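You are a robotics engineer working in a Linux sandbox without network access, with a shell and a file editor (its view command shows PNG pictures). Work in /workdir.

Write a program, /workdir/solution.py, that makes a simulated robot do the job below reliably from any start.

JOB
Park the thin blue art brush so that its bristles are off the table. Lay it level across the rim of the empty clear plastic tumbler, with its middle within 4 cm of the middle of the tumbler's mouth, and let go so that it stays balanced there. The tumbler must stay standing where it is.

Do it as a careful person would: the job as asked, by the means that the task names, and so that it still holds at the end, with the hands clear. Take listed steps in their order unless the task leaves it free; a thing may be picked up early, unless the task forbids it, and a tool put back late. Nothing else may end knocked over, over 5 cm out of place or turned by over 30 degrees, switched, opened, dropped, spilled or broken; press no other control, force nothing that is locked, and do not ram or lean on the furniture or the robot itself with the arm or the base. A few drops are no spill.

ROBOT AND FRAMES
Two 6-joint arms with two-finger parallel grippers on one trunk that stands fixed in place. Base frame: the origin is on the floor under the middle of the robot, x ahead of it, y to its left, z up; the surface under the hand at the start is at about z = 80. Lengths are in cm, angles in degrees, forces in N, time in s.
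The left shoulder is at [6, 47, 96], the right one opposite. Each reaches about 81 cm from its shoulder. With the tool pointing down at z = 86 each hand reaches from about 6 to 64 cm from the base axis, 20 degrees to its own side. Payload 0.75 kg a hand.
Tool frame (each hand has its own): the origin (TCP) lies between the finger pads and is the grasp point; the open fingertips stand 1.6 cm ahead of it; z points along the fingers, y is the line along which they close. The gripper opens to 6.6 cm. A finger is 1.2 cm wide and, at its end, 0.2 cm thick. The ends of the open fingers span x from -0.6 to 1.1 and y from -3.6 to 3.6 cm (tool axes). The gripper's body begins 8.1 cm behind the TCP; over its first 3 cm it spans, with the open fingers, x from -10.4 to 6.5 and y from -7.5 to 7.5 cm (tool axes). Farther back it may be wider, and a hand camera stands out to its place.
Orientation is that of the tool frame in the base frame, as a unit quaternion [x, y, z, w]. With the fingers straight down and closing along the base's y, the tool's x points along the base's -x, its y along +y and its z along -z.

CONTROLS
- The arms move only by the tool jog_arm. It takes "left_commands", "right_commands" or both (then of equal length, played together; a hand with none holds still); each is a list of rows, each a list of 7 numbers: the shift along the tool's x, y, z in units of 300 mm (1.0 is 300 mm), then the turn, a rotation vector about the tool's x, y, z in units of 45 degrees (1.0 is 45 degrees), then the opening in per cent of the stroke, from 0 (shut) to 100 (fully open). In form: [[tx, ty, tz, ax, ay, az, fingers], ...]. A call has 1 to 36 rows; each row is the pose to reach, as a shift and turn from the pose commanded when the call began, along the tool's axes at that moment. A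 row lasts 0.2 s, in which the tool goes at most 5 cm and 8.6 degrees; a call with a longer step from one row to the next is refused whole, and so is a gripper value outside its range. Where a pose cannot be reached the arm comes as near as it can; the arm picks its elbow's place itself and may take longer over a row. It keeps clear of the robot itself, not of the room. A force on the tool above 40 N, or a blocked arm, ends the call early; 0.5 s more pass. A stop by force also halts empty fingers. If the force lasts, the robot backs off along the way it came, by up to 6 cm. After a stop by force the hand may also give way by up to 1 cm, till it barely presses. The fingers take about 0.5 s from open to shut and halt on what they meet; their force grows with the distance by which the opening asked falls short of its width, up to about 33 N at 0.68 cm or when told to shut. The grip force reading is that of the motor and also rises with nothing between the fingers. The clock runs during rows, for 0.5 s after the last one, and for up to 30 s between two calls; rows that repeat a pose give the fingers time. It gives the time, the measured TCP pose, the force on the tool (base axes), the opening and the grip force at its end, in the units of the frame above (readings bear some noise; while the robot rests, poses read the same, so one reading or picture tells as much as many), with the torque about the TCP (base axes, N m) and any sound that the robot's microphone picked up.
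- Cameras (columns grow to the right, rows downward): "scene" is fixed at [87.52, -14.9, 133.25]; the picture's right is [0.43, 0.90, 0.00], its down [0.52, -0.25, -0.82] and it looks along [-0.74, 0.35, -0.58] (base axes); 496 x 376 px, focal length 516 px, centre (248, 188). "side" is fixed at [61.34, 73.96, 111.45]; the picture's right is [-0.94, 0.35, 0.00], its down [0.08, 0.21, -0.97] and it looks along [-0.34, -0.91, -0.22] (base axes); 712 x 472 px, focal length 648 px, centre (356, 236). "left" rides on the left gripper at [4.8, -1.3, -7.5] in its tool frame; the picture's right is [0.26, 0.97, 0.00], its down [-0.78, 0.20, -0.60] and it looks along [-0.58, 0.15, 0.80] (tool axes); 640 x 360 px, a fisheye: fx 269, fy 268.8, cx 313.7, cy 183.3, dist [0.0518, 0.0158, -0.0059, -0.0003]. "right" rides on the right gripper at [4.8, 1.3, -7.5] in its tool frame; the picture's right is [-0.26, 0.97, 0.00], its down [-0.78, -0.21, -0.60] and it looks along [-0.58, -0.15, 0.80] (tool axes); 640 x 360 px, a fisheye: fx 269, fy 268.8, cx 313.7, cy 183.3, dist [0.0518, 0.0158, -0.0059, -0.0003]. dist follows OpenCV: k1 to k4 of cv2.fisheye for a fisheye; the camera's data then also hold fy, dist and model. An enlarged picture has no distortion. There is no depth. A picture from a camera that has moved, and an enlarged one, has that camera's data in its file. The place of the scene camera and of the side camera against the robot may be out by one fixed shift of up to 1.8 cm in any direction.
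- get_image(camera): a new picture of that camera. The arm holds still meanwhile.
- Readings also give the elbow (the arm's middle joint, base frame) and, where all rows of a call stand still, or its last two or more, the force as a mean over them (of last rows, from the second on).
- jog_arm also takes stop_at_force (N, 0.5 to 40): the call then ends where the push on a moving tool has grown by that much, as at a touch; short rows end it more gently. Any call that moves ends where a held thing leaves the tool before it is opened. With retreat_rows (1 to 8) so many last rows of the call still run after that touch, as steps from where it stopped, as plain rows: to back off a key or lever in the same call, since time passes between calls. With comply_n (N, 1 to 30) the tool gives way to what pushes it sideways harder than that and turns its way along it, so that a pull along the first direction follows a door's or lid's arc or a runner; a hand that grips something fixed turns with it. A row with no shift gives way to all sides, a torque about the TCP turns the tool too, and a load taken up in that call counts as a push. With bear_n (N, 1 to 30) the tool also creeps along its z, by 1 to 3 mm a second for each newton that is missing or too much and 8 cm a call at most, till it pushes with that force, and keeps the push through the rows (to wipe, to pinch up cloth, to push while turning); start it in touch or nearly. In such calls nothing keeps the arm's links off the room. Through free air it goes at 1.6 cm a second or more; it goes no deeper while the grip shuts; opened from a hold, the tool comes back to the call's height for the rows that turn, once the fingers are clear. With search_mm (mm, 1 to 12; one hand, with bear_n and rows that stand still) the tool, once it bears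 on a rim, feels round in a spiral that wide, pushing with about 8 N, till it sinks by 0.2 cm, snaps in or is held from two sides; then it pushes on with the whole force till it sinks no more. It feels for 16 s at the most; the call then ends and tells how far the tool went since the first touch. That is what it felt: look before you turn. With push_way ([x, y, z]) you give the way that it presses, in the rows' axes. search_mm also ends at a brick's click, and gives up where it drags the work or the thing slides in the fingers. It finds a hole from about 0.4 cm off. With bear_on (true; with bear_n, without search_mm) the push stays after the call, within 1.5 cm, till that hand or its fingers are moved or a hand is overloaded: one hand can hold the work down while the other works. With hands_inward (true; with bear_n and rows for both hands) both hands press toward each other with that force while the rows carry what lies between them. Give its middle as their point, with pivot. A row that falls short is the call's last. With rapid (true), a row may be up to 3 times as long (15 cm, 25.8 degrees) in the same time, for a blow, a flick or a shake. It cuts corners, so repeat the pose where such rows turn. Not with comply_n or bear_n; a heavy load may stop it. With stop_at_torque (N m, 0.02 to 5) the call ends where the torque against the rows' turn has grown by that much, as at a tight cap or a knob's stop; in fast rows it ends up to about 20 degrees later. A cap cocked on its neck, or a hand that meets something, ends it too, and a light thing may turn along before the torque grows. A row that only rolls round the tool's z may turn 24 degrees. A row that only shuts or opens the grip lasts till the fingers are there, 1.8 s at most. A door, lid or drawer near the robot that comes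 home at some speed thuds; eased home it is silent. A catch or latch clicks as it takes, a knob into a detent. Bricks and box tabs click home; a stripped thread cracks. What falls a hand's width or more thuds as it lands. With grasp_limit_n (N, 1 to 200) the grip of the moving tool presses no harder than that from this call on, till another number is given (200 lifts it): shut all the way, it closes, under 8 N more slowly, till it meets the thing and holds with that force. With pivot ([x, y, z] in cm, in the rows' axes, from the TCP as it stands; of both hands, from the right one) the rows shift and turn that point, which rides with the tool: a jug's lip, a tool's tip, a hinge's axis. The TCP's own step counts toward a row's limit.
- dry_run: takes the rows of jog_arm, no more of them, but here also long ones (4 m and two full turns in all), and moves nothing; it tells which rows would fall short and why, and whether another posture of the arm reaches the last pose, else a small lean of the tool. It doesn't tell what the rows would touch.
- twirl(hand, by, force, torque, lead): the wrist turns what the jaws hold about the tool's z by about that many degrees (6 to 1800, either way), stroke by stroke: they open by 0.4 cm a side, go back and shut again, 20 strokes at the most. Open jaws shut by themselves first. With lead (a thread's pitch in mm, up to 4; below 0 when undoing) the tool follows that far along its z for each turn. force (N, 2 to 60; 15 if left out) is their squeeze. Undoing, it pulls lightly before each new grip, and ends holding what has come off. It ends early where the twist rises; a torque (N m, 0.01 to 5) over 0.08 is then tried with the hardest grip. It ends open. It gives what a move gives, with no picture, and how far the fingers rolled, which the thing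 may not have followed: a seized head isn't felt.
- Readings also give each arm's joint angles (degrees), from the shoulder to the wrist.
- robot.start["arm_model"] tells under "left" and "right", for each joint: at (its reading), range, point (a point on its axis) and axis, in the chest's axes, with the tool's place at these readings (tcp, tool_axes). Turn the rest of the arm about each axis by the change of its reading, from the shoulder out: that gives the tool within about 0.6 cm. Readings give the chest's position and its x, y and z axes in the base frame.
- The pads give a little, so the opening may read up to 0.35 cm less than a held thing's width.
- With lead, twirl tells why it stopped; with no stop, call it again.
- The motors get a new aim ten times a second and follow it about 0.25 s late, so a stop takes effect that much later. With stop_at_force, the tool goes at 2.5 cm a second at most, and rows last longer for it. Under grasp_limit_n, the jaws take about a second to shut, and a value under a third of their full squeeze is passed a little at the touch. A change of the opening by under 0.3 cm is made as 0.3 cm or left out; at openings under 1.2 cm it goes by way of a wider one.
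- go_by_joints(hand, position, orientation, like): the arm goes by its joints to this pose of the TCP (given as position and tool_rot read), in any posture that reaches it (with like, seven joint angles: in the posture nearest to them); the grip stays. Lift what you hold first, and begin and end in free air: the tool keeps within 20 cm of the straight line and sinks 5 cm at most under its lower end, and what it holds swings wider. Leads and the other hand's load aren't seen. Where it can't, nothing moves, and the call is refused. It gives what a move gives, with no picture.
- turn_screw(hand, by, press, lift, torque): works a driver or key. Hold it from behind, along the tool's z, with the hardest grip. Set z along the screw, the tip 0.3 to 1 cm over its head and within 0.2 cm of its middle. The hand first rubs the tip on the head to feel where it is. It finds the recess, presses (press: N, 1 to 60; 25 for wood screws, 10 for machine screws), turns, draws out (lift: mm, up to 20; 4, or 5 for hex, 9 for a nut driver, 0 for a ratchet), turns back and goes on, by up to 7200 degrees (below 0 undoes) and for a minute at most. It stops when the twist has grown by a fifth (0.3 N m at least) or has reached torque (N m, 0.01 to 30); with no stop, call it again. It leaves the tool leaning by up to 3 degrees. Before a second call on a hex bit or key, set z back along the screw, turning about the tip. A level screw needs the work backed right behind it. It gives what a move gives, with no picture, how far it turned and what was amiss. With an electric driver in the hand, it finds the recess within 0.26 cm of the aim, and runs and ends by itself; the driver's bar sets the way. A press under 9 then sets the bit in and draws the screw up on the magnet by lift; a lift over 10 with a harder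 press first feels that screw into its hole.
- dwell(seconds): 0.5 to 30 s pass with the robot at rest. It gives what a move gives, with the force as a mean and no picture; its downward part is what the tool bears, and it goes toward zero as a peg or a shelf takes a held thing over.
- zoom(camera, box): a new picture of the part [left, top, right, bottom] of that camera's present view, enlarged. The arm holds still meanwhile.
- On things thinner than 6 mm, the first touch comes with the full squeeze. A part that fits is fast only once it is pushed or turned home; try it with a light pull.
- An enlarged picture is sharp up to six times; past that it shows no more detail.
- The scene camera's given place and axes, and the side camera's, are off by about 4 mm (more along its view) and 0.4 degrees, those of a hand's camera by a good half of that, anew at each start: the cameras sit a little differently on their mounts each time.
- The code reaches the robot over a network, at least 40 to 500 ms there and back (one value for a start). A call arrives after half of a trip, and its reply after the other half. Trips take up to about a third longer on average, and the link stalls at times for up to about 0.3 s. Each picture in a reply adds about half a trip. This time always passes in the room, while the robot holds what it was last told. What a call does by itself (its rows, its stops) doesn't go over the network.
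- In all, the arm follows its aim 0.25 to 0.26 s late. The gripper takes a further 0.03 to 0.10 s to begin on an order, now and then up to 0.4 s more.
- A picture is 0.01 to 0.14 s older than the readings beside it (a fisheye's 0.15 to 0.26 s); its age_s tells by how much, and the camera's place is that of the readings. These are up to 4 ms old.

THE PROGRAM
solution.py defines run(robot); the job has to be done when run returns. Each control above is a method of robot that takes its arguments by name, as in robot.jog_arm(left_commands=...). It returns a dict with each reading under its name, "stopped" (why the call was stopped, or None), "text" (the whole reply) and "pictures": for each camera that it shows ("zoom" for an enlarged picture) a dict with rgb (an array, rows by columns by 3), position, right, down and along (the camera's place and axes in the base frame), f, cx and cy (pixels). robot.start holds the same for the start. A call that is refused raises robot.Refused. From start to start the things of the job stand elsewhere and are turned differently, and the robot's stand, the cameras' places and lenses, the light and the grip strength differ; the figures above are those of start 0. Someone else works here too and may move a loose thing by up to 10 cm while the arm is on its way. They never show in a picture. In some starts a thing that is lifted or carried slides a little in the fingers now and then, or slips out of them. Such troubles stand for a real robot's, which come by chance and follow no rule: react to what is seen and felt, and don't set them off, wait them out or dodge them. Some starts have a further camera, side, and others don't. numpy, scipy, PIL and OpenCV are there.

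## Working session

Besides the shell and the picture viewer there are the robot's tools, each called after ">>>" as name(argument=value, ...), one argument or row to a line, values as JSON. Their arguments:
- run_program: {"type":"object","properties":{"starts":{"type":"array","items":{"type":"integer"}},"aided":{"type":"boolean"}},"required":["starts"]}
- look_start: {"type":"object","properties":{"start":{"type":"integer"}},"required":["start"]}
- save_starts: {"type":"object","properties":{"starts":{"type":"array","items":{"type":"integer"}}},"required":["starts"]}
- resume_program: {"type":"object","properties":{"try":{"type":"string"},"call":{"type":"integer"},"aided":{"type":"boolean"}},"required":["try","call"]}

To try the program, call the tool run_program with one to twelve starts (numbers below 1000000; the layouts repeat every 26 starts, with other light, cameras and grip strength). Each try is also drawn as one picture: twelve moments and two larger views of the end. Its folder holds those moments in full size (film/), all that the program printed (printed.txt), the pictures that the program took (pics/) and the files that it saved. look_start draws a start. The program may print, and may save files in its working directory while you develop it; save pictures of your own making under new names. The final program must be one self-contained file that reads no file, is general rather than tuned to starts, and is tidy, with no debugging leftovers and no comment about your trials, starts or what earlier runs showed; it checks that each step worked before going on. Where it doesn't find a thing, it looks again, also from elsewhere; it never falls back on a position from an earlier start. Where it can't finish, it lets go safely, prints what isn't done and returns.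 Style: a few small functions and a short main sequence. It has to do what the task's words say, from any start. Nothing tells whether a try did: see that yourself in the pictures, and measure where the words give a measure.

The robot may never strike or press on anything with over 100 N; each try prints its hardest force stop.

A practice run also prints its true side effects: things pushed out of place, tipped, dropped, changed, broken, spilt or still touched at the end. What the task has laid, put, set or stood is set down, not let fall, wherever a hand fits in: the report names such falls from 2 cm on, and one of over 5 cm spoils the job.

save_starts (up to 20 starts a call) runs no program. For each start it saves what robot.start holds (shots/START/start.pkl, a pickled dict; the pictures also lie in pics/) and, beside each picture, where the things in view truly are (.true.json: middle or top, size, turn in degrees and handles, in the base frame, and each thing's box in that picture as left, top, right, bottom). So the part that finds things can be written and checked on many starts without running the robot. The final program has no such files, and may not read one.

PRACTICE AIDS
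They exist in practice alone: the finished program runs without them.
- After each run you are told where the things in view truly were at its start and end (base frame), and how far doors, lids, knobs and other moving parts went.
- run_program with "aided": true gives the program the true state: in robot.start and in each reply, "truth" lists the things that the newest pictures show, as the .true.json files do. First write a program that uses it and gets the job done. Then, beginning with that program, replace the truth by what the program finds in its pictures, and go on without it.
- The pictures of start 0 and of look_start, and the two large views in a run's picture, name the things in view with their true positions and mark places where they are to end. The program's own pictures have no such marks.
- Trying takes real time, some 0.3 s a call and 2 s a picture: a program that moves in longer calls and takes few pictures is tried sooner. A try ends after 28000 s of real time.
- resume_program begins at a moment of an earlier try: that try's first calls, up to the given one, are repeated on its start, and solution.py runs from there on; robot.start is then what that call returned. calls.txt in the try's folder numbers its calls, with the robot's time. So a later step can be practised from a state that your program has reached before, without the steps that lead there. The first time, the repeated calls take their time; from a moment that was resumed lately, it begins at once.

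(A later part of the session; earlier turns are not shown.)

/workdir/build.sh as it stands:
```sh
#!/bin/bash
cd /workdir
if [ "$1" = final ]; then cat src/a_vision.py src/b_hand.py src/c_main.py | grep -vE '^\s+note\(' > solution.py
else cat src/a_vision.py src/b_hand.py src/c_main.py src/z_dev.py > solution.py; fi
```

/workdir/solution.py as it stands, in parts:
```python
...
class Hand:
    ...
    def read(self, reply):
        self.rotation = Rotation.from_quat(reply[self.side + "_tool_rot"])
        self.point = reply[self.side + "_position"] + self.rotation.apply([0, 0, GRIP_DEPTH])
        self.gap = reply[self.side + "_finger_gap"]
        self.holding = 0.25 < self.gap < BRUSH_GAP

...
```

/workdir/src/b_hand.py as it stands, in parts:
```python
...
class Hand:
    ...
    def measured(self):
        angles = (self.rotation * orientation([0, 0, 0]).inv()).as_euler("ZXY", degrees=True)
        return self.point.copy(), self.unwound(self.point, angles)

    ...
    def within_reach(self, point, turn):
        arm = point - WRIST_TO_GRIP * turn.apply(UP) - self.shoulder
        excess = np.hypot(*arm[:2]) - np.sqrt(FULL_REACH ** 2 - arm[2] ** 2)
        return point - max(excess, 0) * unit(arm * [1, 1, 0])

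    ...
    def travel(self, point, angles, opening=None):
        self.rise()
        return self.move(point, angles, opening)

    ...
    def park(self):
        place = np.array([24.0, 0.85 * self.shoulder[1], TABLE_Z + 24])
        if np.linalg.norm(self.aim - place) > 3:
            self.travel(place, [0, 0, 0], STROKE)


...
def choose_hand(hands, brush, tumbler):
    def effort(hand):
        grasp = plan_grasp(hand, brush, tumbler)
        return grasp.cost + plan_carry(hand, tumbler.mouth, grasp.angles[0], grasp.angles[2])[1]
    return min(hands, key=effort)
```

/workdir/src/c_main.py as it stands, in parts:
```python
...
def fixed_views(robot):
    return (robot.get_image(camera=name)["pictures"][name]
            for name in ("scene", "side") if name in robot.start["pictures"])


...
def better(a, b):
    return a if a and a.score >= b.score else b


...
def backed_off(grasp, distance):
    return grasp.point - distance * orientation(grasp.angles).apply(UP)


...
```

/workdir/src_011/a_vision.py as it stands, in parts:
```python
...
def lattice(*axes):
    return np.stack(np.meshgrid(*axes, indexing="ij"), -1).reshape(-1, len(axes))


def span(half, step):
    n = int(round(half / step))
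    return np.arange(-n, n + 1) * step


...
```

```bash
cd /workdir && ./build.sh final && wc -l solution.py && python3 -c "import ast;ast.parse(open('solution.py').read())" && sed -n 1,420p solution.py
```

```text
712 solution.py
"""Lay the thin blue art brush level across the rim of the empty clear tumbler."""
from collections import namedtuple

import cv2
import numpy as np
from scipy.spatial.transform import Rotation

# Lengths are in cm and angles in degrees.
TABLE_Z = 80.0
UP = np.array([0.0, 0.0, 1.0])
WORK_MIDDLE, WORK_REACH = np.array([40.0, 0.0, TABLE_Z]), (22, 32)

# The tumbler shows as four bright rings: (radius, height), from the rim down to the foot.
RINGS = ((4.63, 7.14), (4.36, 6.23), (4.19, 5.67), (2.83, 0.17))
RIM_HEIGHT, RIM_RADIUS, FOOT_RADIUS = 7.3, 4.75, 2.95

# Places along the brush, from its middle toward the bristles.
HANDLE_END, FERRULE_START, BRISTLE_START, BRISTLE_TIP = -11.3, 5.3, 8.4, 11.3
BALANCE_POINT = 0.5
BRUSH_RADIUS = 0.45

Brush = namedtuple("Brush", "middle way score")      # way points to the bristles
Tumbler = namedtuple("Tumbler", "mouth axis score")
Hold = namedtuple("Hold", "place dip")               # where along the brush the fingers are, and its angle in them


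# ---------------------------------------------------------------- pictures

def unit(v):
    return v / np.linalg.norm(v, axis=-1, keepdims=True)


def heading(degrees):
    return np.array([np.cos(np.radians(degrees)), np.sin(np.radians(degrees)), 0.0])


def bearing(v):
    return np.degrees(np.arctan2(v[1], v[0]))


def camera_axes(cam):
    return np.array([cam["right"], cam["down"], cam["along"]], np.float32)


def project(cam, points):
    """Pixel columns and rows of points of the base frame."""
    seen = (points - cam["position"]).astype(np.float32) @ camera_axes(cam).T
    x, y, z = seen[..., 0], seen[..., 1], seen[..., 2]
    if cam.get("model") == "fisheye":
        r = np.hypot(x, y) + 1e-6
        t = np.arctan2(r, z)
        scale = t * (1 + sum(float(k) * t ** (2 * i + 2) for i, k in enumerate(cam["dist"]))) / r
    else:
        scale = 1 / np.maximum(z, 1e-2)
    return (float(cam["cx"]) - 0.5 + float(cam["f"]) * scale * x,
            float(cam["cy"]) - 0.5 + float(cam.get("fy", cam["f"])) * scale * y)


def sample(image, cam, points):
    """The image's values at an array (n, m, 3) of points; zero outside the picture."""
    parts = [points[i:i + 8000] for i in range(0, len(points), 8000)]
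    return np.concatenate([cv2.remap(image, *project(cam, p), cv2.INTER_LINEAR) for p in parts])


def lattice(*axes):
    return np.stack(np.meshgrid(*axes, indexing="ij"), -1).reshape(-1, len(axes))


def span(half, step):
    n = int(round(half / step))
    return np.arange(-n, n + 1) * step


def climb(score, start, steps, rounds=4):
    """Pattern search for the best of a vectorised score; returns (place, score)."""
    moves = lattice(*[(0, -s, s) if s else (0,) for s in steps])
    best = np.array(start, float)
    for size in 0.5 ** np.arange(rounds):
        for _ in range(8):
            values = score(best + moves * size)
            best = best + moves[values.argmax()] * size
            if values.argmax() == 0:
                break
    return best, float(values.max())


def peaks(places, values, apart, count):
    """The best few places that lie apart from each other."""
    values, found = values.copy(), []
    for _ in range(count):
        found.append(places[values.argmax()])
        values[np.linalg.norm(places - found[-1], axis=1) < apart] = -np.inf
    return found


# ---------------------------------------------------------------- the tumbler

def ring_points(poses, rings, count):
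    """Points on the rings for poses (mouth x, y, z, slope of the axis in x and y)."""
    axis = unit(np.c_[poses[:, 3:5], np.ones(len(poses))])
    first = unit(np.cross([0.0, 1.0, 0.0], axis))
    turn = np.linspace(0, 2 * np.pi, count, endpoint=False)
    shape = np.vstack([np.c_[r * np.cos(turn), r * np.sin(turn), np.full(count, h - RIM_HEIGHT)]
                       for r, h in rings])
    return poses[:, None, :3] + shape @ np.stack([first, np.cross(axis, first), axis], 1)


def bright_lines(cam, pixels_per_cm):
    """Map of thin pale lines, less the clutter about them."""
    grey = cv2.GaussianBlur(cam["rgb"].min(2).astype(np.float32), (0, 0), max(0.6, 0.04 * pixels_per_cm))
    size = 2 * max(2, int(0.25 * pixels_per_cm)) + 1
    disc = cv2.getStructuringElement(cv2.MORPH_ELLIPSE, (size, size))
    lines = np.tanh(cv2.morphologyEx(grey, cv2.MORPH_TOPHAT, disc) / 25)
    return lines - cv2.GaussianBlur(lines, (0, 0), size)


def ring_cover(cam, pose, pixels_per_cm):
    """The share of the rim and foot rings along which the picture shows a pale line."""
    grey = cv2.GaussianBlur(cam["rgb"].min(2).astype(np.float32), (0, 0), 0.7)
    pixels = np.dstack(project(cam, ring_points(pose[None], RINGS[::3], 90).reshape(2, 90, 3)))
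    along = unit(np.roll(pixels, -1, 1) - np.roll(pixels, 1, 1))
    aside = along[..., ::-1] * np.float32([1, -1]) * float(max(2.0, 0.2 * pixels_per_cm))
    on, left, right = (cv2.remap(grey, pixels + k * aside, None, cv2.INTER_LINEAR) for k in (0, 1, -1))
    return float(np.mean(on - np.maximum(left, right) > 4))


def find_tumbler(cam, near, reach):
    """The best fit of the tumbler's rings within reach (x, y) of a place on the table."""
    on_hand = cam.get("model") == "fisheye"
    mouth = np.array([near[0], near[1], TABLE_Z + RIM_HEIGHT])
    pixels_per_cm = cam["f"] / np.linalg.norm(mouth - cam["position"])
    sharp = bright_lines(cam, pixels_per_cm)
    soft = cv2.GaussianBlur(sharp, (0, 0), 0.12 * pixels_per_cm)

    def match(image, rings, count):
        return lambda poses: sample(image, cam, ring_points(poses, rings, count)).mean(1)

    # A hand's camera is tilted by some degrees, which shifts the foot against the rim.
    poses = np.r_[mouth, 0, 0] + lattice(span(reach[0], 0.3), span(reach[1], 0.3),
                                         span(0.8 if on_hand else 0, 0.4), [0], [0])
    rough = match(soft, RINGS[:3] if on_hand else RINGS, 32)(poses)
    tilts = lattice([0], [0], [0], span(0.14 * on_hand, 0.02), span(0.14 * on_hand, 0.02))
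    fits = []
    for pose in peaks(poses, rough, 0.7, 6):
        pose = pose + tilts[match(soft, RINGS[3:], 48)(pose + tilts).argmax()]
        steps = (0.15, 0.15, 0.3, 0.015 * on_hand, 0.015 * on_hand)
        fits.append(climb(match(sharp, RINGS[:1] + RINGS + RINGS[3:], 72), pose, steps))
    pose = max(fits, key=lambda fit: fit[1])[0]
    return Tumbler(pose[:3], unit(np.r_[pose[3:], 1.0]), ring_cover(cam, pose, pixels_per_cm))


# ---------------------------------------------------------------- the brush

def colour_maps(cam):
    """How deep blue and how orange each pixel is, and a layer of ones."""
    r, g, b = cv2.split(cam["rgb"].astype(np.float32))
    return cv2.merge([b - np.maximum(r, g), np.minimum(r - b, 3 * (r - g)), np.ones_like(r)])


def find_brush(cam, near, reach, z=TABLE_Z + BRUSH_RADIUS):
    """The best fit of the brush, lying level at height z, within reach (x, y) of a place."""
    cell = 0.2 if max(reach) > 8 else 0.125
    ticks = span(np.hypot(*reach) + BRISTLE_TIP + 1, cell)
    n = len(ticks)
    plane = lattice(ticks + near[0], ticks + near[1], [z]).reshape(n, n, 3).transpose(1, 0, 2)
    view = cv2.GaussianBlur(sample(colour_maps(cam), cam, plane), (0, 0), 0.14 / cell)
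    s = span(BRISTLE_TIP + 1.5, cell)
    handle = 1.0 * ((s > HANDLE_END) & (s < FERRULE_START))
    bristles = 1.0 * ((s > BRISTLE_START) & (s < BRISTLE_TIP))
    across = np.ones((int(2.2 / cell) | 1, 1), np.uint8)
    best = Brush(None, None, -np.inf)
    for yaw in np.arange(0, 180, 1.5):
        dx, dy = (ticks * heading(yaw)[i] + ticks[:, None] * heading(yaw + 90)[i] for i in (0, 1))
        allowed = (abs(dx) <= reach[0]) & (abs(dy) <= reach[1])
        turn = cv2.getRotationMatrix2D(((n - 1) / 2, (n - 1) / 2), yaw, 1)
        blue, orange, seen = cv2.split(cv2.warpAffine(view, turn, (n, n)))
        seen = cv2.erode(seen, across) > 0.99
        blue = seen * np.tanh(np.maximum(cv2.morphologyEx(blue, cv2.MORPH_TOPHAT, across) - 4, 0) / 18)
        orange = seen * np.clip(np.minimum(orange, cv2.morphologyEx(orange, cv2.MORPH_TOPHAT, across)) / 45, 0, 1)
        for sign in (1, -1):
            def along(image, weights):
                return cv2.filter2D(image, -1, cell * weights[None, ::sign], borderType=cv2.BORDER_CONSTANT)
            stem = along(blue, 2 * handle - 1) - 0.15 * along(seen.astype(np.float32), handle)
            tuft = along(orange, 1.5 * bristles - 0.5)
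            score = allowed * np.maximum(stem, 0) * (0.3 + 0.7 * np.clip(tuft / 2.9, 0, 1))
            i = score.argmax()
            if score.flat[i] > best.score:
                middle = np.array([near[0] + dx.flat[i], near[1] + dy.flat[i], z])
                best = Brush(middle, sign * heading(yaw), float(score.flat[i]))
    return best


def held_way(dip):
    """Direction of the held brush in tool axes; with no dip it is square to the fingers."""
    return np.stack([-np.cos(np.radians(dip)), 0 * dip, np.sin(np.radians(dip))], -1)


def find_held_brush(cam, grip_point, rotation, hold):
    """How the brush lies in the fingers, by its ferrule and bristles; returns (hold, score)."""
    r, g, b = cv2.split(cv2.GaussianBlur(cam["rgb"].astype(np.float32), (0, 0), 0.8))
    colours = np.clip(cv2.merge([(b - np.maximum(r, g)) / 25, (np.minimum(r - g, g - b) - 8) / 12]), 0, 1)
    s = np.arange(2.5, 13, 0.1)

    def part(start, end):
        inside = (s > start) & (s < end)
        return inside / inside.sum()

    handle = part(2.5, FERRULE_START) - part(FERRULE_START, BRISTLE_START)
    bristles = part(BRISTLE_START, BRISTLE_TIP) - (part(BRISTLE_START - 1.5, BRISTLE_START) + part(BRISTLE_TIP, 13)) / 2

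    def match(poses):
        place, dip, skew = poses.T
        ways = rotation.apply(held_way(dip) + np.outer(np.radians(skew), [0, 1, 0]))
        seen = sample(colours, cam, grip_point + (s - place[:, None])[..., None] * ways[:, None])
        blue, orange = seen[..., 0] @ handle, seen[..., 1] @ bristles
        return np.minimum(blue, orange) / 2 + (blue + orange) / 4

    def score(poses):
        return match(poses) - abs(poses - [*hold, 0]) @ [0.04, 0.008, 0.01]

    poses = [*hold, 0] + lattice(span(4, 0.25), span(24, 2), span(5, 1))
    best, _ = climb(score, poses[score(poses).argmax()], (0.15, 1, 0.5))
    return Hold(*best[:2]), float(match(best[None])[0])


# ---------------------------------------------------------------- the hands

GRIP_DEPTH = 1.15           # a brush taken off the table lies this far ahead of the TCP
WRIST_TO_GRIP = 21.15
ARM_LENGTH, EASY_REACH, FULL_REACH = 60.6, 57.5, 59.0      # shoulder to wrist
TWIST_LIMIT = 172
LAG, ANGLE_LAG = 1.8, 4.0   # the most by which the soft joints trail their command
STROKE = 6.6
BRUSH_GAP = 1.05            # the fingers read less than this when shut on the brush
GRIP_FORCE = 18
CLEAR_Z = TABLE_Z + RIM_HEIGHT + 6.0


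def wrap(degrees):
    return (degrees + 180) % 360 - 180


def orientation(angles):
    """Tool orientation for (yaw, roll, pitch). The fingers point down, the camera looks
    toward yaw, roll leans the hand about that direction and pitch dips it."""
    return Rotation.from_euler("ZXY", np.asarray(angles, float) + [0, 0, 180], degrees=True)


class Hand:
    """One arm, steered by its grip point and by (yaw, roll, pitch)."""

    def __init__(self, robot, side):
        self.robot, self.side = robot, side
        self.shoulder = np.add(robot.start["chest position"], robot.start["arm_model"][side]["point"][1])
        self.read(robot.start)
        cam = robot.start["pictures"][side]
        self.tool_in_camera = camera_axes(cam) @ self.rotation.as_matrix()
        self.point_in_camera = camera_axes(cam) @ (self.point - cam["position"])
        self.opening = STROKE
        self.aim, self.angles = self.measured()

    def read(self, reply):
        self.rotation = Rotation.from_quat(reply[self.side + "_tool_rot"])
        self.point = reply[self.side + "_position"] + self.rotation.apply([0, 0, GRIP_DEPTH])
        self.gap = reply[self.side + "_finger_gap"]
        self.holding = 0.25 < self.gap < BRUSH_GAP

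    def look(self):
        """A picture from the hand's camera, which also tells where the hand has settled."""
        cam = self.robot.get_image(camera=self.side)["pictures"][self.side]
        self.rotation = Rotation.from_matrix(camera_axes(cam).T @ self.tool_in_camera)
        self.point = cam["position"] + camera_axes(cam).T @ self.point_in_camera
        return cam

    def measured(self):
        angles = (self.rotation * orientation([0, 0, 0]).inv()).as_euler("ZXY", degrees=True)
        return self.point.copy(), self.unwound(self.point, angles)

    def unwound(self, point, angles):
        """The same angles, with the yaw that the wrist reaches without passing its stop."""
        turn = orientation(angles)
        twist = self.posture(point, turn)[1][0]
        outward = bearing(point - WRIST_TO_GRIP * turn.apply(UP) - self.shoulder)
        return np.array([outward + twist + wrap(angles[0] - outward - twist), angles[1], angles[2]])

    def posture(self, points, turns):
        """The arm's stretch and the twist of its last joint at these poses."""
        _, closing, fingers = turns.as_matrix().reshape(-1, 3, 3).transpose(2, 0, 1)
        arm = points - WRIST_TO_GRIP * fingers - self.shoulder
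        stretch = np.linalg.norm(arm, axis=1)
        slope = np.arcsin(arm[:, 2] / stretch) - np.arccos(np.minimum(stretch / ARM_LENGTH, 1))
        forearm = unit(arm * [1, 1, 0]) + np.tan(slope)[:, None] * UP
        hinge = np.cross(forearm, fingers)
        twist = np.arctan2(np.sum(np.cross(closing, hinge) * fingers, 1), np.sum(closing * hinge, 1))
        return stretch, np.degrees(twist)

    def strain(self, points, turns):
        """How far these poses lie beyond the easy reach or the wrist's stop."""
        stretch, twist = self.posture(points, turns)
        return np.maximum(stretch - EASY_REACH, 0) + np.maximum(abs(twist) - TWIST_LIMIT, 0)

    def within_reach(self, point, turn):
        arm = point - WRIST_TO_GRIP * turn.apply(UP) - self.shoulder
        excess = np.hypot(*arm[:2]) - np.sqrt(FULL_REACH ** 2 - arm[2] ** 2)
        return point - max(excess, 0) * unit(arm * [1, 1, 0])

    def play(self, poses, **options):
        """Send poses (grip point, angles, opening) as rows; False if the call was stopped."""
        start = orientation(self.angles)
        rows = []
        for point, angles, opening in poses:
            turn = start.inv() * orientation(angles)
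            shift = start.inv().apply(point - self.aim) + GRIP_DEPTH * (UP - turn.apply(UP))
            rows.append([*(shift / 30), *(turn.as_rotvec(degrees=True) / 45), 100 * opening / STROKE])
        try:
            reply = self.robot.jog_arm(**{self.side + "_commands": np.array(rows).tolist()}, **options)
        except self.robot.Refused as refusal:
            print("A move was refused:", refusal)
            return False
        self.read(reply)
        point, angles, self.opening = poses[-1]
        self.aim, self.angles = self.measured()
        if not reply["stopped"]:
            self.aim += np.clip(point - self.aim, -LAG, LAG)
            self.angles += np.clip(wrap(angles - self.angles), -ANGLE_LAG, ANGLE_LAG)
        return not reply["stopped"]

    def move(self, point, angles=None, opening=None, step=3.0):
        """Go straight to a pose, at most step cm a row; True if the hand got there."""
        angles = self.angles if angles is None else self.unwound(point, angles)
        opening = self.opening if opening is None else opening
        for _ in range(4):
            count = int(max(np.linalg.norm(point - self.aim) / step, np.abs(angles - self.angles).sum() / 8)) + 1
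            path = np.linspace([self.aim, self.angles], [point, angles], count + 1)[1:21]
            played = self.play([(self.within_reach(p, orientation(a)), a, opening) for p, a in path])
            if played and count == len(path):
                return True
            # High up there is nothing to meet: a stop there is the friction of the stretched arm.
            if not played and self.point[2] < CLEAR_Z - 3:
                break
        return np.linalg.norm(self.point - self.within_reach(point, orientation(angles))) < 2.5

    def rise(self):
        """Go straight up until the hand is clear of the things on the table."""
        for _ in range(3):
            if self.point[2] < CLEAR_Z - LAG - 0.2:
                self.move(np.r_[self.aim[:2], CLEAR_Z], step=1.5)

    def travel(self, point, angles, opening=None):
        self.rise()
        return self.move(point, angles, opening)

    def grip(self, *openings, **options):
        """Pass through these openings, one a row, while the hand stands still."""
        return self.play([(self.aim, self.angles, o) for o in openings], **options)

    def narrow(self, opening):
        """Close the fingers, easing them up while a tip is caught, as on the table's edge."""
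        self.grip(*[opening] * 4, grasp_limit_n=GRIP_FORCE)
        for _ in range(10):
            if self.gap > max(opening + 0.3, BRUSH_GAP):
                self.move(self.aim + 0.4 * UP)

    def touch_down(self):
        """Creep straight down until the hand bears lightly on the table; False if it meets nothing."""
        way = orientation(self.angles).inv().apply(-UP).tolist()
        for _ in range(4):
            before = self.point[2]
            self.grip(*[self.opening] * 6, bear_n=5, push_way=way)
            self.aim[2] = self.point[2] - LAG / 2
            if before - self.point[2] < 0.2:
                return True
        return False

    def park(self):
        place = np.array([24.0, 0.85 * self.shoulder[1], TABLE_Z + 24])
        if np.linalg.norm(self.aim - place) > 3:
            self.travel(place, [0, 0, 0], STROKE)


# ---------------------------------------------------------------- choosing poses

GRASP_OPENING = 3.0
HOVER = 15.0
Grasp = namedtuple("Grasp", "point angles room cost")      # room is the gap left to the tumbler


def gripper_outline():
    """Points on the half-open fingers, the camera and the body, from the grip point in tool axes."""
    tip = 1.6 - GRIP_DEPTH
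    fingers = [(sx * (0.6 + 0.3 * h), sy * (GRASP_OPENING / 2 + 0.2 + 0.4 * h), tip - h)
               for h in (0, 2, 4, 5.5, 7) for sx in (-1, 0, 1) for sy in (-1, 1)]
    body = [(x, y, tip - 9.7) for x, ys in ((-10.4, (-2.5, 2.5)), (-6.5, (-2.5, 2.5)),
                                            (-3, (-7.5, 0, 7.5)), (3, (-7.5, 0, 7.5))) for y in ys]
    camera = [(x, y, tip - 8.6) for x in (4, 6.5) for y in (-2.8, 0, 2.8)]
    return np.array(fingers + body + camera)


def clearance(points, tumbler):
    """Distance of points from the tumbler, taken as a solid cone."""
    above = points[..., 2] - (TABLE_Z + RIM_HEIGHT)
    radius = np.interp(above, [-RIM_HEIGHT, 0], [FOOT_RADIUS, RIM_RADIUS])
    aside = np.linalg.norm(points[..., :2] - tumbler.mouth[:2], axis=-1) - radius
    return np.where((above > 0) & (aside > 0), np.hypot(above, aside), np.maximum(above, aside))


def plan_view(hand, brush, back):
    """The most upright pose in reach that looks down on the brush, drawn back toward its handle."""
    options = lattice(span(10, 5), span(30, 5), span(25, 5))
    angles = options + [bearing(brush.way), 0, 0]
    turns = orientation(angles)
    points = brush.middle + turns.apply([back, 0, -HOVER])
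    cost = np.sum((options / [6, 15, 10]) ** 2, 1) + 10 * hand.strain(points, turns)
    return points[cost.argmin()], angles[cost.argmin()]


def plan_grasp(hand, brush, tumbler):
    """The most upright grasp near the balance point that is in reach and clear of the tumbler."""
    options = lattice(span(4, 1), span(10, 5), span(30, 5), span(25, 5))
    points = brush.middle + (BALANCE_POINT + options[:, :1]) * brush.way
```

```bash
cd /workdir && ls && python3 rep.py 017 | head -120
```

```text
build.sh
data.py
exp1.py
fitcup.py
geo.py
mont.py
pics
rep.py
runs
shots
solution.py
src
src_011
start0
summ.py
t_after.py
t_along.py
t_col.py
t_fit.py
t_fit2.py
t_fit3.py
t_fixed.py
t_hand.py
t_held.py
t_moves.py
t_null.py
t_over.py
t_pic.py
t_plan.py
t_reach.py
t_rest.py
t_room.py
t_room2.py
t_scale.py
t_stats.py
t_stretch.py
t_tmove.py
tile.py
v
v1.png
017_start65 off 0.5 z 87.7 Tmove 0.0 t70 surv 1 high 1 grasp 1 carry 1 lay 4 rests 2 G 10 0 C -8 0 Tmin 0.71 | Done: the brush lies across th
017_start66 off 0.6 z 87.7 Tmove 0.0 t81 surv 1 high 1 grasp 1 carry 1 lay 5 rests 2 G 0 15 C 0 15 Tmin 0.54 | Done: the brush lies across th
017_start67 off 0.6 z 87.7 Tmove 0.0 t116 surv 3 high 2 grasp 2 carry 1 lay 6 rests 2 G 5 -15,5 -25 C 0 -25 Tmin 0.41 | Done: the brush lies across th
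017_start68 off 0.3 z 87.7 Tmove 0.0 t77 surv 1 high 1 grasp 1 carry 1 lay 6 rests 2 G -5 0 C -8 -0 Tmin 0.64 | Done: the brush lies across th
017_start69 off 0.4 z 87.6 Tmove 0.0 t85 surv 1 high 1 grasp 1 carry 1 lay 6 rests 2 G -10 15 C 0 15 Tmin 0.65 | Done: the brush lies across th
017_start70 off 0.9 z 87.7 Tmove 0.0 t67 surv 1 high 1 grasp 1 carry 1 lay 6 rests 2 G 0 0 C -21 0 Tmin 0.68 | Done: the brush lies across th
017_start71 off 1.2 z 87.6 Tmove 0.0 t68 surv 1 high 1 grasp 1 carry 1 lay 4 rests 2 G 0 0 C 33 0 Tmin 0.80 | Done: the brush lies across th
017_start72 off 1.3 z 87.7 Tmove 0.1 t125 surv 2 high 2 grasp 2 carry 1 lay 8 rests 2 G -15 5,-15 0 C -18 -0 Tmin 0.51 | Done: the brush lies across th
017_start74 off 0.4 z 87.6 Tmove 0.0 t113 surv 2 high 2 grasp 2 carry 1 lay 5 rests 2 G -15 -25,0 0 C -32 -0 Tmin 0.64 | Done: the brush lies across th
017_start77 off 0.4 z 87.7 Tmove 0.0 t84 surv 1 high 1 grasp 1 carry 1 lay 6 rests 2 G 0 15 C -20 15 Tmin 0.46 | Done: the brush lies across th
017_start87 off 0.6 z 87.6 Tmove 0.0 t122 surv 2 high 2 grasp 2 carry 1 lay 7 rests 2 G 0 0,5 0 C -30 -0 Tmin 0.58 | Done: the brush lies across th
017_start97 off 0.9 z 87.7 Tmove 0.0 t72 surv 1 high 1 grasp 1 carry 1 lay 4 rests 2 G 0 0 C 32 -0 Tmin 0.81 | Done: the brush lies across th
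```

```bash
cd /workdir && sed -n 420,720p solution.py; awk 'length>120{print FILENAME": "FNR": "length}' solution.py; cat build.sh
```

```text
    points = brush.middle + (BALANCE_POINT + options[:, :1]) * brush.way
    angles = options[:, 1:] + [bearing(brush.way), 0, 0]
    turns = orientation(angles)
    outline = np.vstack([gripper_outline() - back * UP for back in (0, 3, 6)])
    room = clearance(points[:, None] + outline @ turns.as_matrix().transpose(0, 2, 1), tumbler).min(1)
    twist = hand.posture(points, turns)[1]
    cost = (np.sum((options / [1.2, 3, 10, 15]) ** 2, 1) + 10 * hand.strain(points, turns)
            + 3 * np.maximum(2 - room, 0) ** 2 + 30 * np.maximum(0.8 - room, 0)
            + abs(twist - hand.posture(hand.aim, orientation(hand.angles))[1]) / 150)
    best = cost.argmin()
    return Grasp(points[best], angles[best], room[best], cost[best])


def plan_carry(hand, mouth, yaw, pitch):
    """Angles for holding the brush level over the mouth, with the least roll that reaches there."""
    point = np.r_[mouth[:2], CLEAR_Z]
    outward = bearing(point - hand.shoulder)
    angles = lattice(outward + span(165, 5), span(45, 1.5), [pitch])
    turned = abs(angles[:, 0] - outward - wrap(yaw - outward))
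    toward_paint_cups = abs(np.cos(np.radians(angles[:, 0]))) > 0.8
    cost = ((angles[:, 1] / 13) ** 2 + turned / 150 + toward_paint_cups
            + 20 * hand.strain(point, orientation(angles)))
    return angles[cost.argmin()], cost.min()


def choose_hand(hands, brush, tumbler):
    def effort(hand):
        grasp = plan_grasp(hand, brush, tumbler)
        return grasp.cost + plan_carry(hand, tumbler.mouth, grasp.angles[0], grasp.angles[2])[1]
    return min(hands, key=effort)


# ---------------------------------------------------------------- looking

HANDLE_SEEN, BRUSH_SEEN, BRUSH_SURE = 1.2, 2.8, 5.0
TUMBLER_SEEN, TUMBLER_FOUND, TUMBLER_SURE = 0.25, 0.4, 0.55
HOLD_SEEN = 0.62
VIEWPOINTS = ((14, -35), (5, 0), (22, -70))      # y and yaw of the left hand; the right one mirrors them


def fixed_views(robot):
    return (robot.get_image(camera=name)["pictures"][name]
            for name in ("scene", "side") if name in robot.start["pictures"])


def all_views(robot, hands, viewpoint):
    """Pictures of the table: from the fixed cameras, again with the arms aside, then from each hand."""
    yield from fixed_views(robot)
    for hand in hands:
        hand.park()
    yield from fixed_views(robot)
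    for hand in hands:
        y, yaw = np.sign(hand.shoulder[1]) * np.array(viewpoint)
        hand.travel(np.array([30.0, y, TABLE_Z + 24]), [yaw, 0, 15], STROKE)
        cam = hand.look()
        hand.park()
        yield cam


def better(a, b):
    return a if a and a.score >= b.score else b


def survey(robot, hands, viewpoint):
    """The likeliest places of the brush on the table and of the tumbler; None for what is not seen."""
    brush = tumbler = None
    for cam in all_views(robot, hands, viewpoint):
        if not tumbler or tumbler.score < TUMBLER_SURE:
            tumbler = better(tumbler, find_tumbler(cam, WORK_MIDDLE, WORK_REACH))
        if not brush or brush.score < BRUSH_SURE:
            brush = better(brush, find_brush(cam, WORK_MIDDLE, WORK_REACH))
        if brush.score >= BRUSH_SURE and tumbler.score >= TUMBLER_SURE:
            break
    return brush if brush.score >= HANDLE_SEEN else None, tumbler if tumbler.score >= TUMBLER_FOUND else None


def find_again(robot, cam, tumbler):
    """The tumbler, wherever it stands now, from a hand's picture or the fixed cameras; or None."""
    found = find_tumbler(cam, tumbler.mouth, (4, 4))
    if found.score < TUMBLER_SURE:
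        found = better(found, find_tumbler(cam, tumbler.mouth, (13, 13)))
    if found.score < TUMBLER_SURE:
        for view in fixed_views(robot):
            found = better(found, find_tumbler(view, WORK_MIDDLE, WORK_REACH))
    return found if found.score >= TUMBLER_FOUND else None


def rim_score(cam, tumbler):
    """How clearly this picture shows the brush lying across the middle of the tumbler's mouth."""
    tumbler = find_tumbler(cam, tumbler.mouth, (5, 5))
    brush = find_brush(cam, tumbler.mouth, (6, 6), z=tumbler.mouth[2] + BRUSH_RADIUS)
    centred = tumbler.score >= TUMBLER_SEEN and np.linalg.norm(brush.middle - tumbler.mouth) < 3.8
    return brush.score if centred else 0.0


# ---------------------------------------------------------------- taking the brush

PARALLEL = np.cos(np.radians(15))


def backed_off(grasp, distance):
    return grasp.point - distance * orientation(grasp.angles).apply(UP)


def step_onto(brush, point):
    """The shortest level step from a point onto the line of the brush."""
    aside = np.cross(UP, brush.way)
    return aside * ((brush.middle - point) @ aside)


def in_line(seen, point, way, aside):
    """Whether the blue handle is seen to run this way, at most so far aside of the point."""
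    return (seen.score >= HANDLE_SEEN and abs(seen.way @ way) > PARALLEL
            and np.linalg.norm(step_onto(seen, point)) < aside)


def still_there(seen, brush):
    """Whether two looks at the brush agree as well as the hand's camera allows."""
    return seen.way @ brush.way > PARALLEL and np.linalg.norm(seen.middle - brush.middle) < 4.5


def hover_over_brush(robot, hand, brush, tumbler):
    """Go above the brush and measure it and the tumbler from there; the brush is None if it is lost."""
    for back in (1.5, 0, 3):
        hand.travel(*plan_view(hand, brush, back), STROKE)
        cam = hand.look()
        expected, brush = brush, find_brush(cam, brush.middle, (12, 12))
        tumbler = find_again(robot, cam, tumbler) or tumbler
        if brush.score < BRUSH_SEEN:
            break
        if still_there(brush, expected):
            return brush, tumbler
    return None, tumbler


def straddle(hand, brush, grasp):
    """Bring the open fingertips down to the table on both sides of the brush; returns it as seen there, or None."""
    if not (hand.move(backed_off(grasp, HOVER), grasp.angles, GRASP_OPENING) and hand.move(backed_off(grasp, 4))):
        return None
    seen = find_brush(hand.look(), brush.middle, (5, 5))
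    if not in_line(seen, grasp.point, brush.way, 2.5):
        return None
    target = grasp.point + step_onto(seen, grasp.point) + 1.5 * UP
    if not (hand.move(hand.aim + target - hand.point, step=1) and hand.touch_down()):
        return None
    seen = find_brush(hand.look(), brush.middle, (6, 6))
    return seen if in_line(seen, hand.point, brush.way, 1.0) and still_there(seen, brush) else None


def pick_up(hand, brush, grasp, tumbler):
    """Grasp the brush and lift it clear; returns how it lies in the hand, or None."""
    between = straddle(hand, brush, grasp)
    if between:
        hand.narrow(1.4)
        hand.touch_down()
        hand.narrow(0)
    if not (between and hand.holding):
        hand.grip(GRASP_OPENING)
        hand.move(hand.aim - 12 * orientation(hand.angles).apply(UP))
        return None
    place = (hand.point - (brush.middle + between.middle) / 2) @ brush.way
    hold = Hold(np.clip(place, -5, 5), -hand.angles[2])
    seen, score = find_held_brush(hand.look(), hand.point, hand.rotation, hold)
    hold = seen if score > HOLD_SEEN else hold
    along = np.clip((tumbler.mouth - brush.middle) @ brush.way, HANDLE_END, BRISTLE_TIP)
    away = (brush.middle + along * brush.way - tumbler.mouth) * [1, 1, 0]
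    overhang = RIM_RADIUS + 2.5 - np.linalg.norm(away)
    if overhang > 0:
        hand.move(hand.aim + overhang * unit(away) + 3 * UP, step=1.5)
    hand.rise()
    return hold if hand.holding else None


# ---------------------------------------------------------------- laying it down

# The held brush against the rim: its height over it, its offset from the middle and its slope.
Sight = namedtuple("Sight", "tumbler hold gap aside slope")
RESTING_HEIGHT = 0.7        # of the grip point over the rim, when the brush touches
FINGER_ROOM = 2.5           # how far from the middle of the mouth the fingers may go
OFF_CENTRE = 2.7            # and how far the middle of the brush may


def sight(hand, tumbler, hold):
    """How the held brush stands to the rim, by the hand's camera; None if either is lost."""
    cam = hand.look()
    tumbler = find_tumbler(cam, tumbler.mouth, (4, 4))
    seen, score = find_held_brush(cam, hand.point, hand.rotation, hold)
    if score > HOLD_SEEN and (abs(seen.place - hold.place) > 1 or abs(seen.dip - hold.dip) > 9):
        hold = seen
    way = hand.rotation.apply(held_way(hold.dip))
    off = hand.point - np.clip(hold.place, -FINGER_ROOM, FINGER_ROOM) * way - tumbler.mouth
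    height = off @ tumbler.axis
    if not hand.holding or tumbler.score < TUMBLER_SEEN or abs(hold.place) > FINGER_ROOM + OFF_CENTRE:
        return None
    return Sight(tumbler, hold, height - RESTING_HEIGHT, off - height * tumbler.axis,
                 np.degrees(np.arcsin(way @ tumbler.axis)))


def line_up(hand, seen):
    """Centre and level the brush a little above the rim; returns the last sight of it."""
    for _ in range(5):
        if not seen or (seen.gap < 4.5 and np.linalg.norm(seen.aside) < 0.7 and abs(seen.slope) < 3):
            break
        hand.move(hand.aim - seen.aside - (seen.gap - 3.3) * UP, hand.angles + [0, 0, seen.slope], step=1)
        seen = sight(hand, seen.tumbler, seen.hold)
    return seen


def lower(hand, seen):
    """Lower the brush straight down by sight; True once it is on the rim."""
    for _ in range(7):
        if not seen or np.linalg.norm(seen.aside) > 1.8 or abs(seen.slope) > 9:
            break
        if seen.gap < 0.25:
            return True
        hand.move(hand.aim - (seen.gap - (0.7 if seen.gap > 1.5 else 0.05)) * UP, step=0.4)
        seen = sight(hand, seen.tumbler, seen.hold)
    return False


def lay_down(robot, hand, hold, tumbler):
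    """Carry the brush over and lower it; returns the tumbler and whether the brush is on its rim."""
    for _ in range(3):
        angles, _ = plan_carry(hand, tumbler.mouth, hand.angles[0], hand.angles[2])
        hand.travel(np.r_[tumbler.mouth[:2], CLEAR_Z], angles)
        seen = line_up(hand, sight(hand, tumbler, hold))
        if lower(hand, seen):
            return seen.tumbler, True
        hand.rise()
        if not hand.holding:
            break
        tumbler = find_again(robot, hand.look(), tumbler) or tumbler
    return tumbler, False


def put_back(hand, grasp):
    """Set the brush down where it was taken from."""
    hand.travel(np.r_[grasp.point[:2], CLEAR_Z], grasp.angles)
    hand.move(grasp.point + 2 * UP, step=1.5)
    hand.touch_down()


def let_go(hand):
    """Open the fingers gently and rise straight up."""
    hand.grip(0.5, 0.8, 1.1, 1.4, 1.8, 2.4, 3.0, 3.6, 3.6)
    if hand.gap < GRASP_OPENING:
        hand.grip(3.6, 3.6)
    hand.rise()


def stays_on_rim(robot, hand, tumbler):
    """Take the hand away and check, from above and from the fixed cameras, that the brush is parked."""
    angles, _ = plan_carry(hand, tumbler.mouth, hand.angles[0], hand.angles[2])
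    for back in (0, 4):
        hand.travel(tumbler.mouth + orientation(angles).apply([back, 0, -14]), angles, STROKE)
        from_above = rim_score(hand.look(), tumbler)
        hand.park()
        confirmed = any(rim_score(cam, tumbler) >= BRUSH_SEEN for cam in fixed_views(robot))
        if confirmed == (from_above >= BRUSH_SEEN):
            return confirmed
    return from_above >= BRUSH_SURE


# ---------------------------------------------------------------- the job

def park_brush(robot, hands, brush, tumbler):
    """One go at the whole job; True if the brush ends balanced on the rim."""
    hand = choose_hand(hands, brush, tumbler)
    hands[hand is hands[0]].park()
    brush, tumbler = hover_over_brush(robot, hand, brush, tumbler)
    grasp = plan_grasp(hand, brush, tumbler) if brush else None
    hold = pick_up(hand, brush, grasp, tumbler) if grasp and grasp.room > 0 else None
    if not hold:
        hand.park()
        return False
    tumbler, resting = lay_down(robot, hand, hold, tumbler)
    if hand.holding and not resting:
        put_back(hand, grasp)
    let_go(hand)
    return stays_on_rim(robot, hand, tumbler)


def run(robot):
    hands = [Hand(robot, "left"), Hand(robot, "right")]
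    for viewpoint in 3 * VIEWPOINTS:
        brush, tumbler = survey(robot, hands, viewpoint)
        if brush and tumbler and park_brush(robot, hands, brush, tumbler):
            print("Done: the brush lies across the tumbler's rim.")
            return
    if brush and tumbler:
        print("Not done: the brush could not be laid across the tumbler's rim.")
    else:
        print("Not done: the %s was not found." % ("tumbler" if brush else "brush"))
#!/bin/bash
cd /workdir
if [ "$1" = final ]; then cat src/a_vision.py src/b_hand.py src/c_main.py | grep -vE '^\s+note\(' > solution.py
else cat src/a_vision.py src/b_hand.py src/c_main.py src/z_dev.py > solution.py; fi
```

```bash
cd /workdir && python3 - <<'E'
import ast,re,collections
src=open('solution.py').read()
t=ast.parse(src)
names=collections.Counter(re.findall(r'[A-Za-z_][A-Za-z_0-9]*',src))
for n in ast.walk(t):
    if isinstance(n,ast.FunctionDef):
        if names[n.name]<2: print('unused fn',n.name)
        if not ast.get_docstring(n): print('nodoc',n.name,n.end_lineno-n.lineno+1)
        used={x.id for x in ast.walk(n) if isinstance(x,ast.Name) and isinstance(x.ctx,ast.Load)}
        for a in n.args.args:
            if a.arg not in used and a.arg!='self': print('unused arg',n.name,a.arg)
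        for x in ast.walk(n):
            if isinstance(x,ast.Name) and isinstance(x.ctx,ast.Store) and x.id not in used and x.id!='_': print('unused local',n.name,x.id)
for n in t.body:
    if isinstance(n,ast.Assign):
        for x in ast.walk(n.targets[0]):
            if isinstance(x,ast.Name) and names[x.id]<2: print('unused const',x.id)
print(max((n.end_lineno-n.lineno+1,n.name) for n in ast.walk(t) if isinstance(n,ast.FunctionDef)))
E
grep -n "note(" src/*.py | wc -l; cat src/z_dev.py; cat rep.py; ls runs | tail -5
```

```text
nodoc unit 2
nodoc heading 2
nodoc bearing 2
nodoc camera_axes 2
nodoc lattice 2
nodoc span 3
nodoc wrap 2
nodoc choose_hand 5
nodoc fixed_views 3
nodoc better 2
nodoc backed_off 2
nodoc run 11
nodoc match 2
nodoc part 3
nodoc match 6
nodoc score 2
unused fn __init__
nodoc __init__ 9
nodoc read 5
nodoc measured 3
nodoc within_reach 4
nodoc travel 3
nodoc park 4
nodoc effort 3
nodoc along 2
(31, 'find_brush')
14


# ---- development only
import pickle as _pickle
_LOG = []
_OUT = open('out.txt', 'w')
def _fmt(v):
    if isinstance(v, tuple): return '(' + ' '.join(_fmt(x) for x in v) + ')'
    if isinstance(v, np.ndarray): return '[' + ' '.join(f'{x:.2f}' for x in v.ravel()) + ']'
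    if isinstance(v, (float, np.floating)): return f'{v:.2f}'
    return str(v)
def note(*a):
    print('  #', *[_fmt(x) for x in a], file=_OUT, flush=True)
    _LOG.append(('note', a[0], _fmt(tuple(a[1:]))))
class _Spy:
    def __init__(s, robot):
        s._r = robot; s.Refused = robot.Refused
        s.start = {k: v for k, v in robot.start.items() if k != 'truth'}
        _LOG.append(('start', {}, robot.start))
    def __getattr__(s, name):
        def call(**kw):
            r = getattr(s._r, name)(**kw); _LOG.append((name, kw, r))
            o = name
            if name == 'jog_arm':
                sd = 'left' if 'left_commands' in kw else 'right'
                o = f"{sd[0]} t{r['time']} n{len(kw[sd+'_commands'])} {r[sd+'_position']} gap {r[sd+'_finger_gap']} F{r[sd+'_contact_force']} j7 {r[sd+'_joint angles'][6]} {'bear' if 'bear_n' in kw else ''} {(r['stopped'] or '')[:90]} " + ' '.join(l[:120] for l in r['text'].split('\n') if not l.startswith(('left', 'right', 'time', 'chest', 'stopped')))
            elif 'camera' in kw:
                o = '  img ' + kw['camera'] + ' ' + ' '.join(f"{t['name'][:3]} {t['centre']} y{t['yaw']} z{t['foot_top_z']}" for t in r.get('truth', []) if t['name'] in ('art brush', 'plastic tumbler') and t['centre'][0] < 63)
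            print(o, file=_OUT, flush=True)
            return {k: v for k, v in r.items() if k != 'truth'}
        return call
_run = run
def run(robot):
    try: _run(_Spy(robot))
    finally: _pickle.dump(_LOG, open('log.pkl', 'wb'))
import sys,glob,re; from data import *
for d in sorted(glob.glob(f'runs/{sys.argv[1]}_start*'),key=lambda p:int(p.split('start')[1])):
    L=pickle.load(open(d+'/log.pkl','rb'))
    tr=[r['truth'] for n,k,r in L if n in('get_image','start') and 'truth' in r]
    B=[b for b in (thing(t,'art brush') for t in tr) if b]; T=[b for b in (thing(t,'plastic tumbler') for t in tr) if b]
    N=[(k,r) for n,k,r in L if n=='note']
    cnt=lambda x:sum(k==x for k,r in N)
    J=[r for n,k,r in L if n=='jog_arm']
    stops=[r['stopped'][:70] for r in J if r['stopped']]
    o=d[5:]
    if B: o+=' off %.1f z %.1f Tmove %.1f'%(np.linalg.norm(np.subtract(B[-1]['centre'],T[-1]['centre'])[:2]),B[-1]['centre'][2],np.linalg.norm(np.subtract(T[0]['centre'],T[-1]['centre'])))
    o+=f" t{J[-1]['time']:.0f} surv {cnt('survey')} high {cnt('high')} grasp {cnt('grasp')} carry {cnt('carry')} lay {cnt('lay')} rests {cnt('rests')}"
    ang=lambda s,i:' '.join('%.0f'%float(x) for x in re.findall(r'\[(.*?)\]',s)[i].split()[1:])
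    o+=' G '+','.join(ang(r,1) for k,r in N if k=='grasp')+' C '+','.join(ang(r,0) for k,r in N if k=='carry')
    sc=[float(re.search(r'\] ([\d.]+)\)',r).group(1)) for k,r in N if k=='lay']
    if sc: o+=' Tmin %.2f'%min(sc)
    o+=' | '+open(d+'/printed.txt').read().strip()[:30]
    print(o,*stops)
017_start72
017_start74
017_start77
017_start87
017_start97
```

View /workdir/start0/pics/000_scene.png

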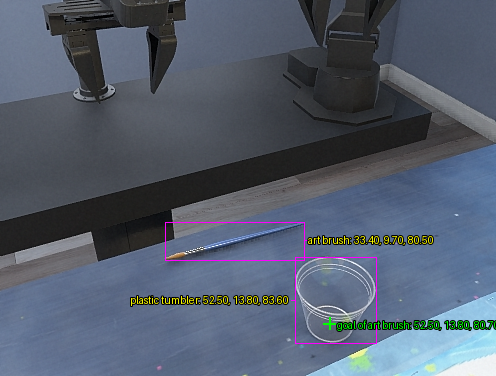

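```bash
cd /workdir && cp -r src src_017 && python3 - <<'E'
import re
def sub(path, old, new):
    s=open(path).read()
    assert s.count(old)==1,(path,old,s.count(old))
    open(path,'w').write(s.replace(old,new))
import glob
def anysub(old,new):
    hits=[p for p in ('src/a_vision.py','src/b_hand.py','src/c_main.py') if old in open(p).read()]
    assert len(hits)==1,(old,hits)
    sub(hits[0],old,new)
anysub('def lattice(*axes):\n','def lattice(*axes):\n    """Every combination of the given values, one a row."""\n')
anysub('def span(half, step):\n','def span(half, step):\n    """Even steps from -half to half."""\n')
anysub('    def read(self, reply):\n','    def read(self, reply):\n        """Take the hand\'s pose and finger gap from a reply."""\n')
anysub('    def measured(self):\n','    def measured(self):\n        """The grip point and angles at which the hand was last read."""\n')
anysub('    def within_reach(self, point, turn):\n','    def within_reach(self, point, turn):\n        """The point, drawn in toward the shoulder if the arm is too short for it."""\n')
anysub('    def travel(self, point, angles, opening=None):\n','    def travel(self, point, angles, opening=None):\n        """Go to a pose high above the table."""\n')
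anysub('    def park(self):\n','    def park(self):\n        """Draw the open hand back to its own side, out of the cameras\' way."""\n')
anysub('def choose_hand(hands, brush, tumbler):\n','def choose_hand(hands, brush, tumbler):\n    """The hand that takes the brush and carries it over with the least effort."""\n')
anysub('def fixed_views(robot):\n','def fixed_views(robot):\n    """New pictures from the fixed cameras, taken as they are needed."""\n')
anysub('def better(a, b):\n','def better(a, b):\n    """The fit with the higher score; the first may be None."""\n')
anysub('def backed_off(grasp, distance):\n','def backed_off(grasp, distance):\n    """The grasp point, drawn back along the fingers."""\n')
E
./build.sh final; grep -n -B6 -A4 toward_paint solution.py | head -40; ls runs/017_start71
```

```text
440-def plan_carry(hand, mouth, yaw, pitch):
441-    """Angles for holding the brush level over the mouth, with the least roll that reaches there."""
442-    point = np.r_[mouth[:2], CLEAR_Z]
443-    outward = bearing(point - hand.shoulder)
444-    angles = lattice(outward + span(165, 5), span(45, 1.5), [pitch])
445-    turned = abs(angles[:, 0] - outward - wrap(yaw - outward))
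446:    toward_paint_cups = abs(np.cos(np.radians(angles[:, 0]))) > 0.8
447:    cost = ((angles[:, 1] / 13) ** 2 + turned / 150 + toward_paint_cups
448-            + 20 * hand.strain(point, orientation(angles)))
449-    return angles[cost.argmin()], cost.min()
450-
451-
calls.txt
film
film.png
log.pkl
out.txt
pics
printed.txt
solution.py
```

View /workdir/start0/pics/000_side.png

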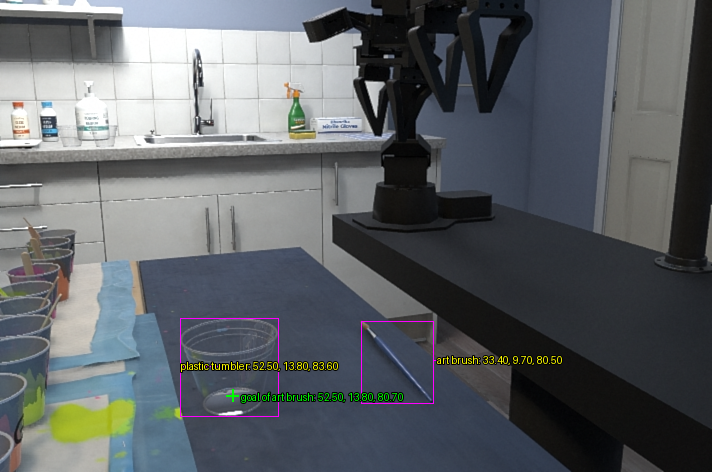

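```bash
cd /workdir && python3 - <<'E'
import glob
for p in ('src/a_vision.py','src/b_hand.py','src/c_main.py'):
    s=open(p).read()
    old='    toward_paint_cups = abs(np.cos(np.radians(angles[:, 0]))) > 0.8\n'
    if old in s:
        s=s.replace(old,'    toward_paint_cups = abs(np.cos(np.radians(angles[:, 0]))) > 0.8      # they line the table\'s far side\n')
        open(p,'w').write(s); print(p)
E
./build.sh final; awk 'length>120{print FILENAME": "FNR": "length}' solution.py; python3 -c "import solution"; rm -rf __pycache__; grep -nE "note|truth|pickle|open\(" solution.py; md5sum solution.py
```

```text
src/b_hand.py
1f2a500aef5b61b234959bbc6010a00a  solution.py
```

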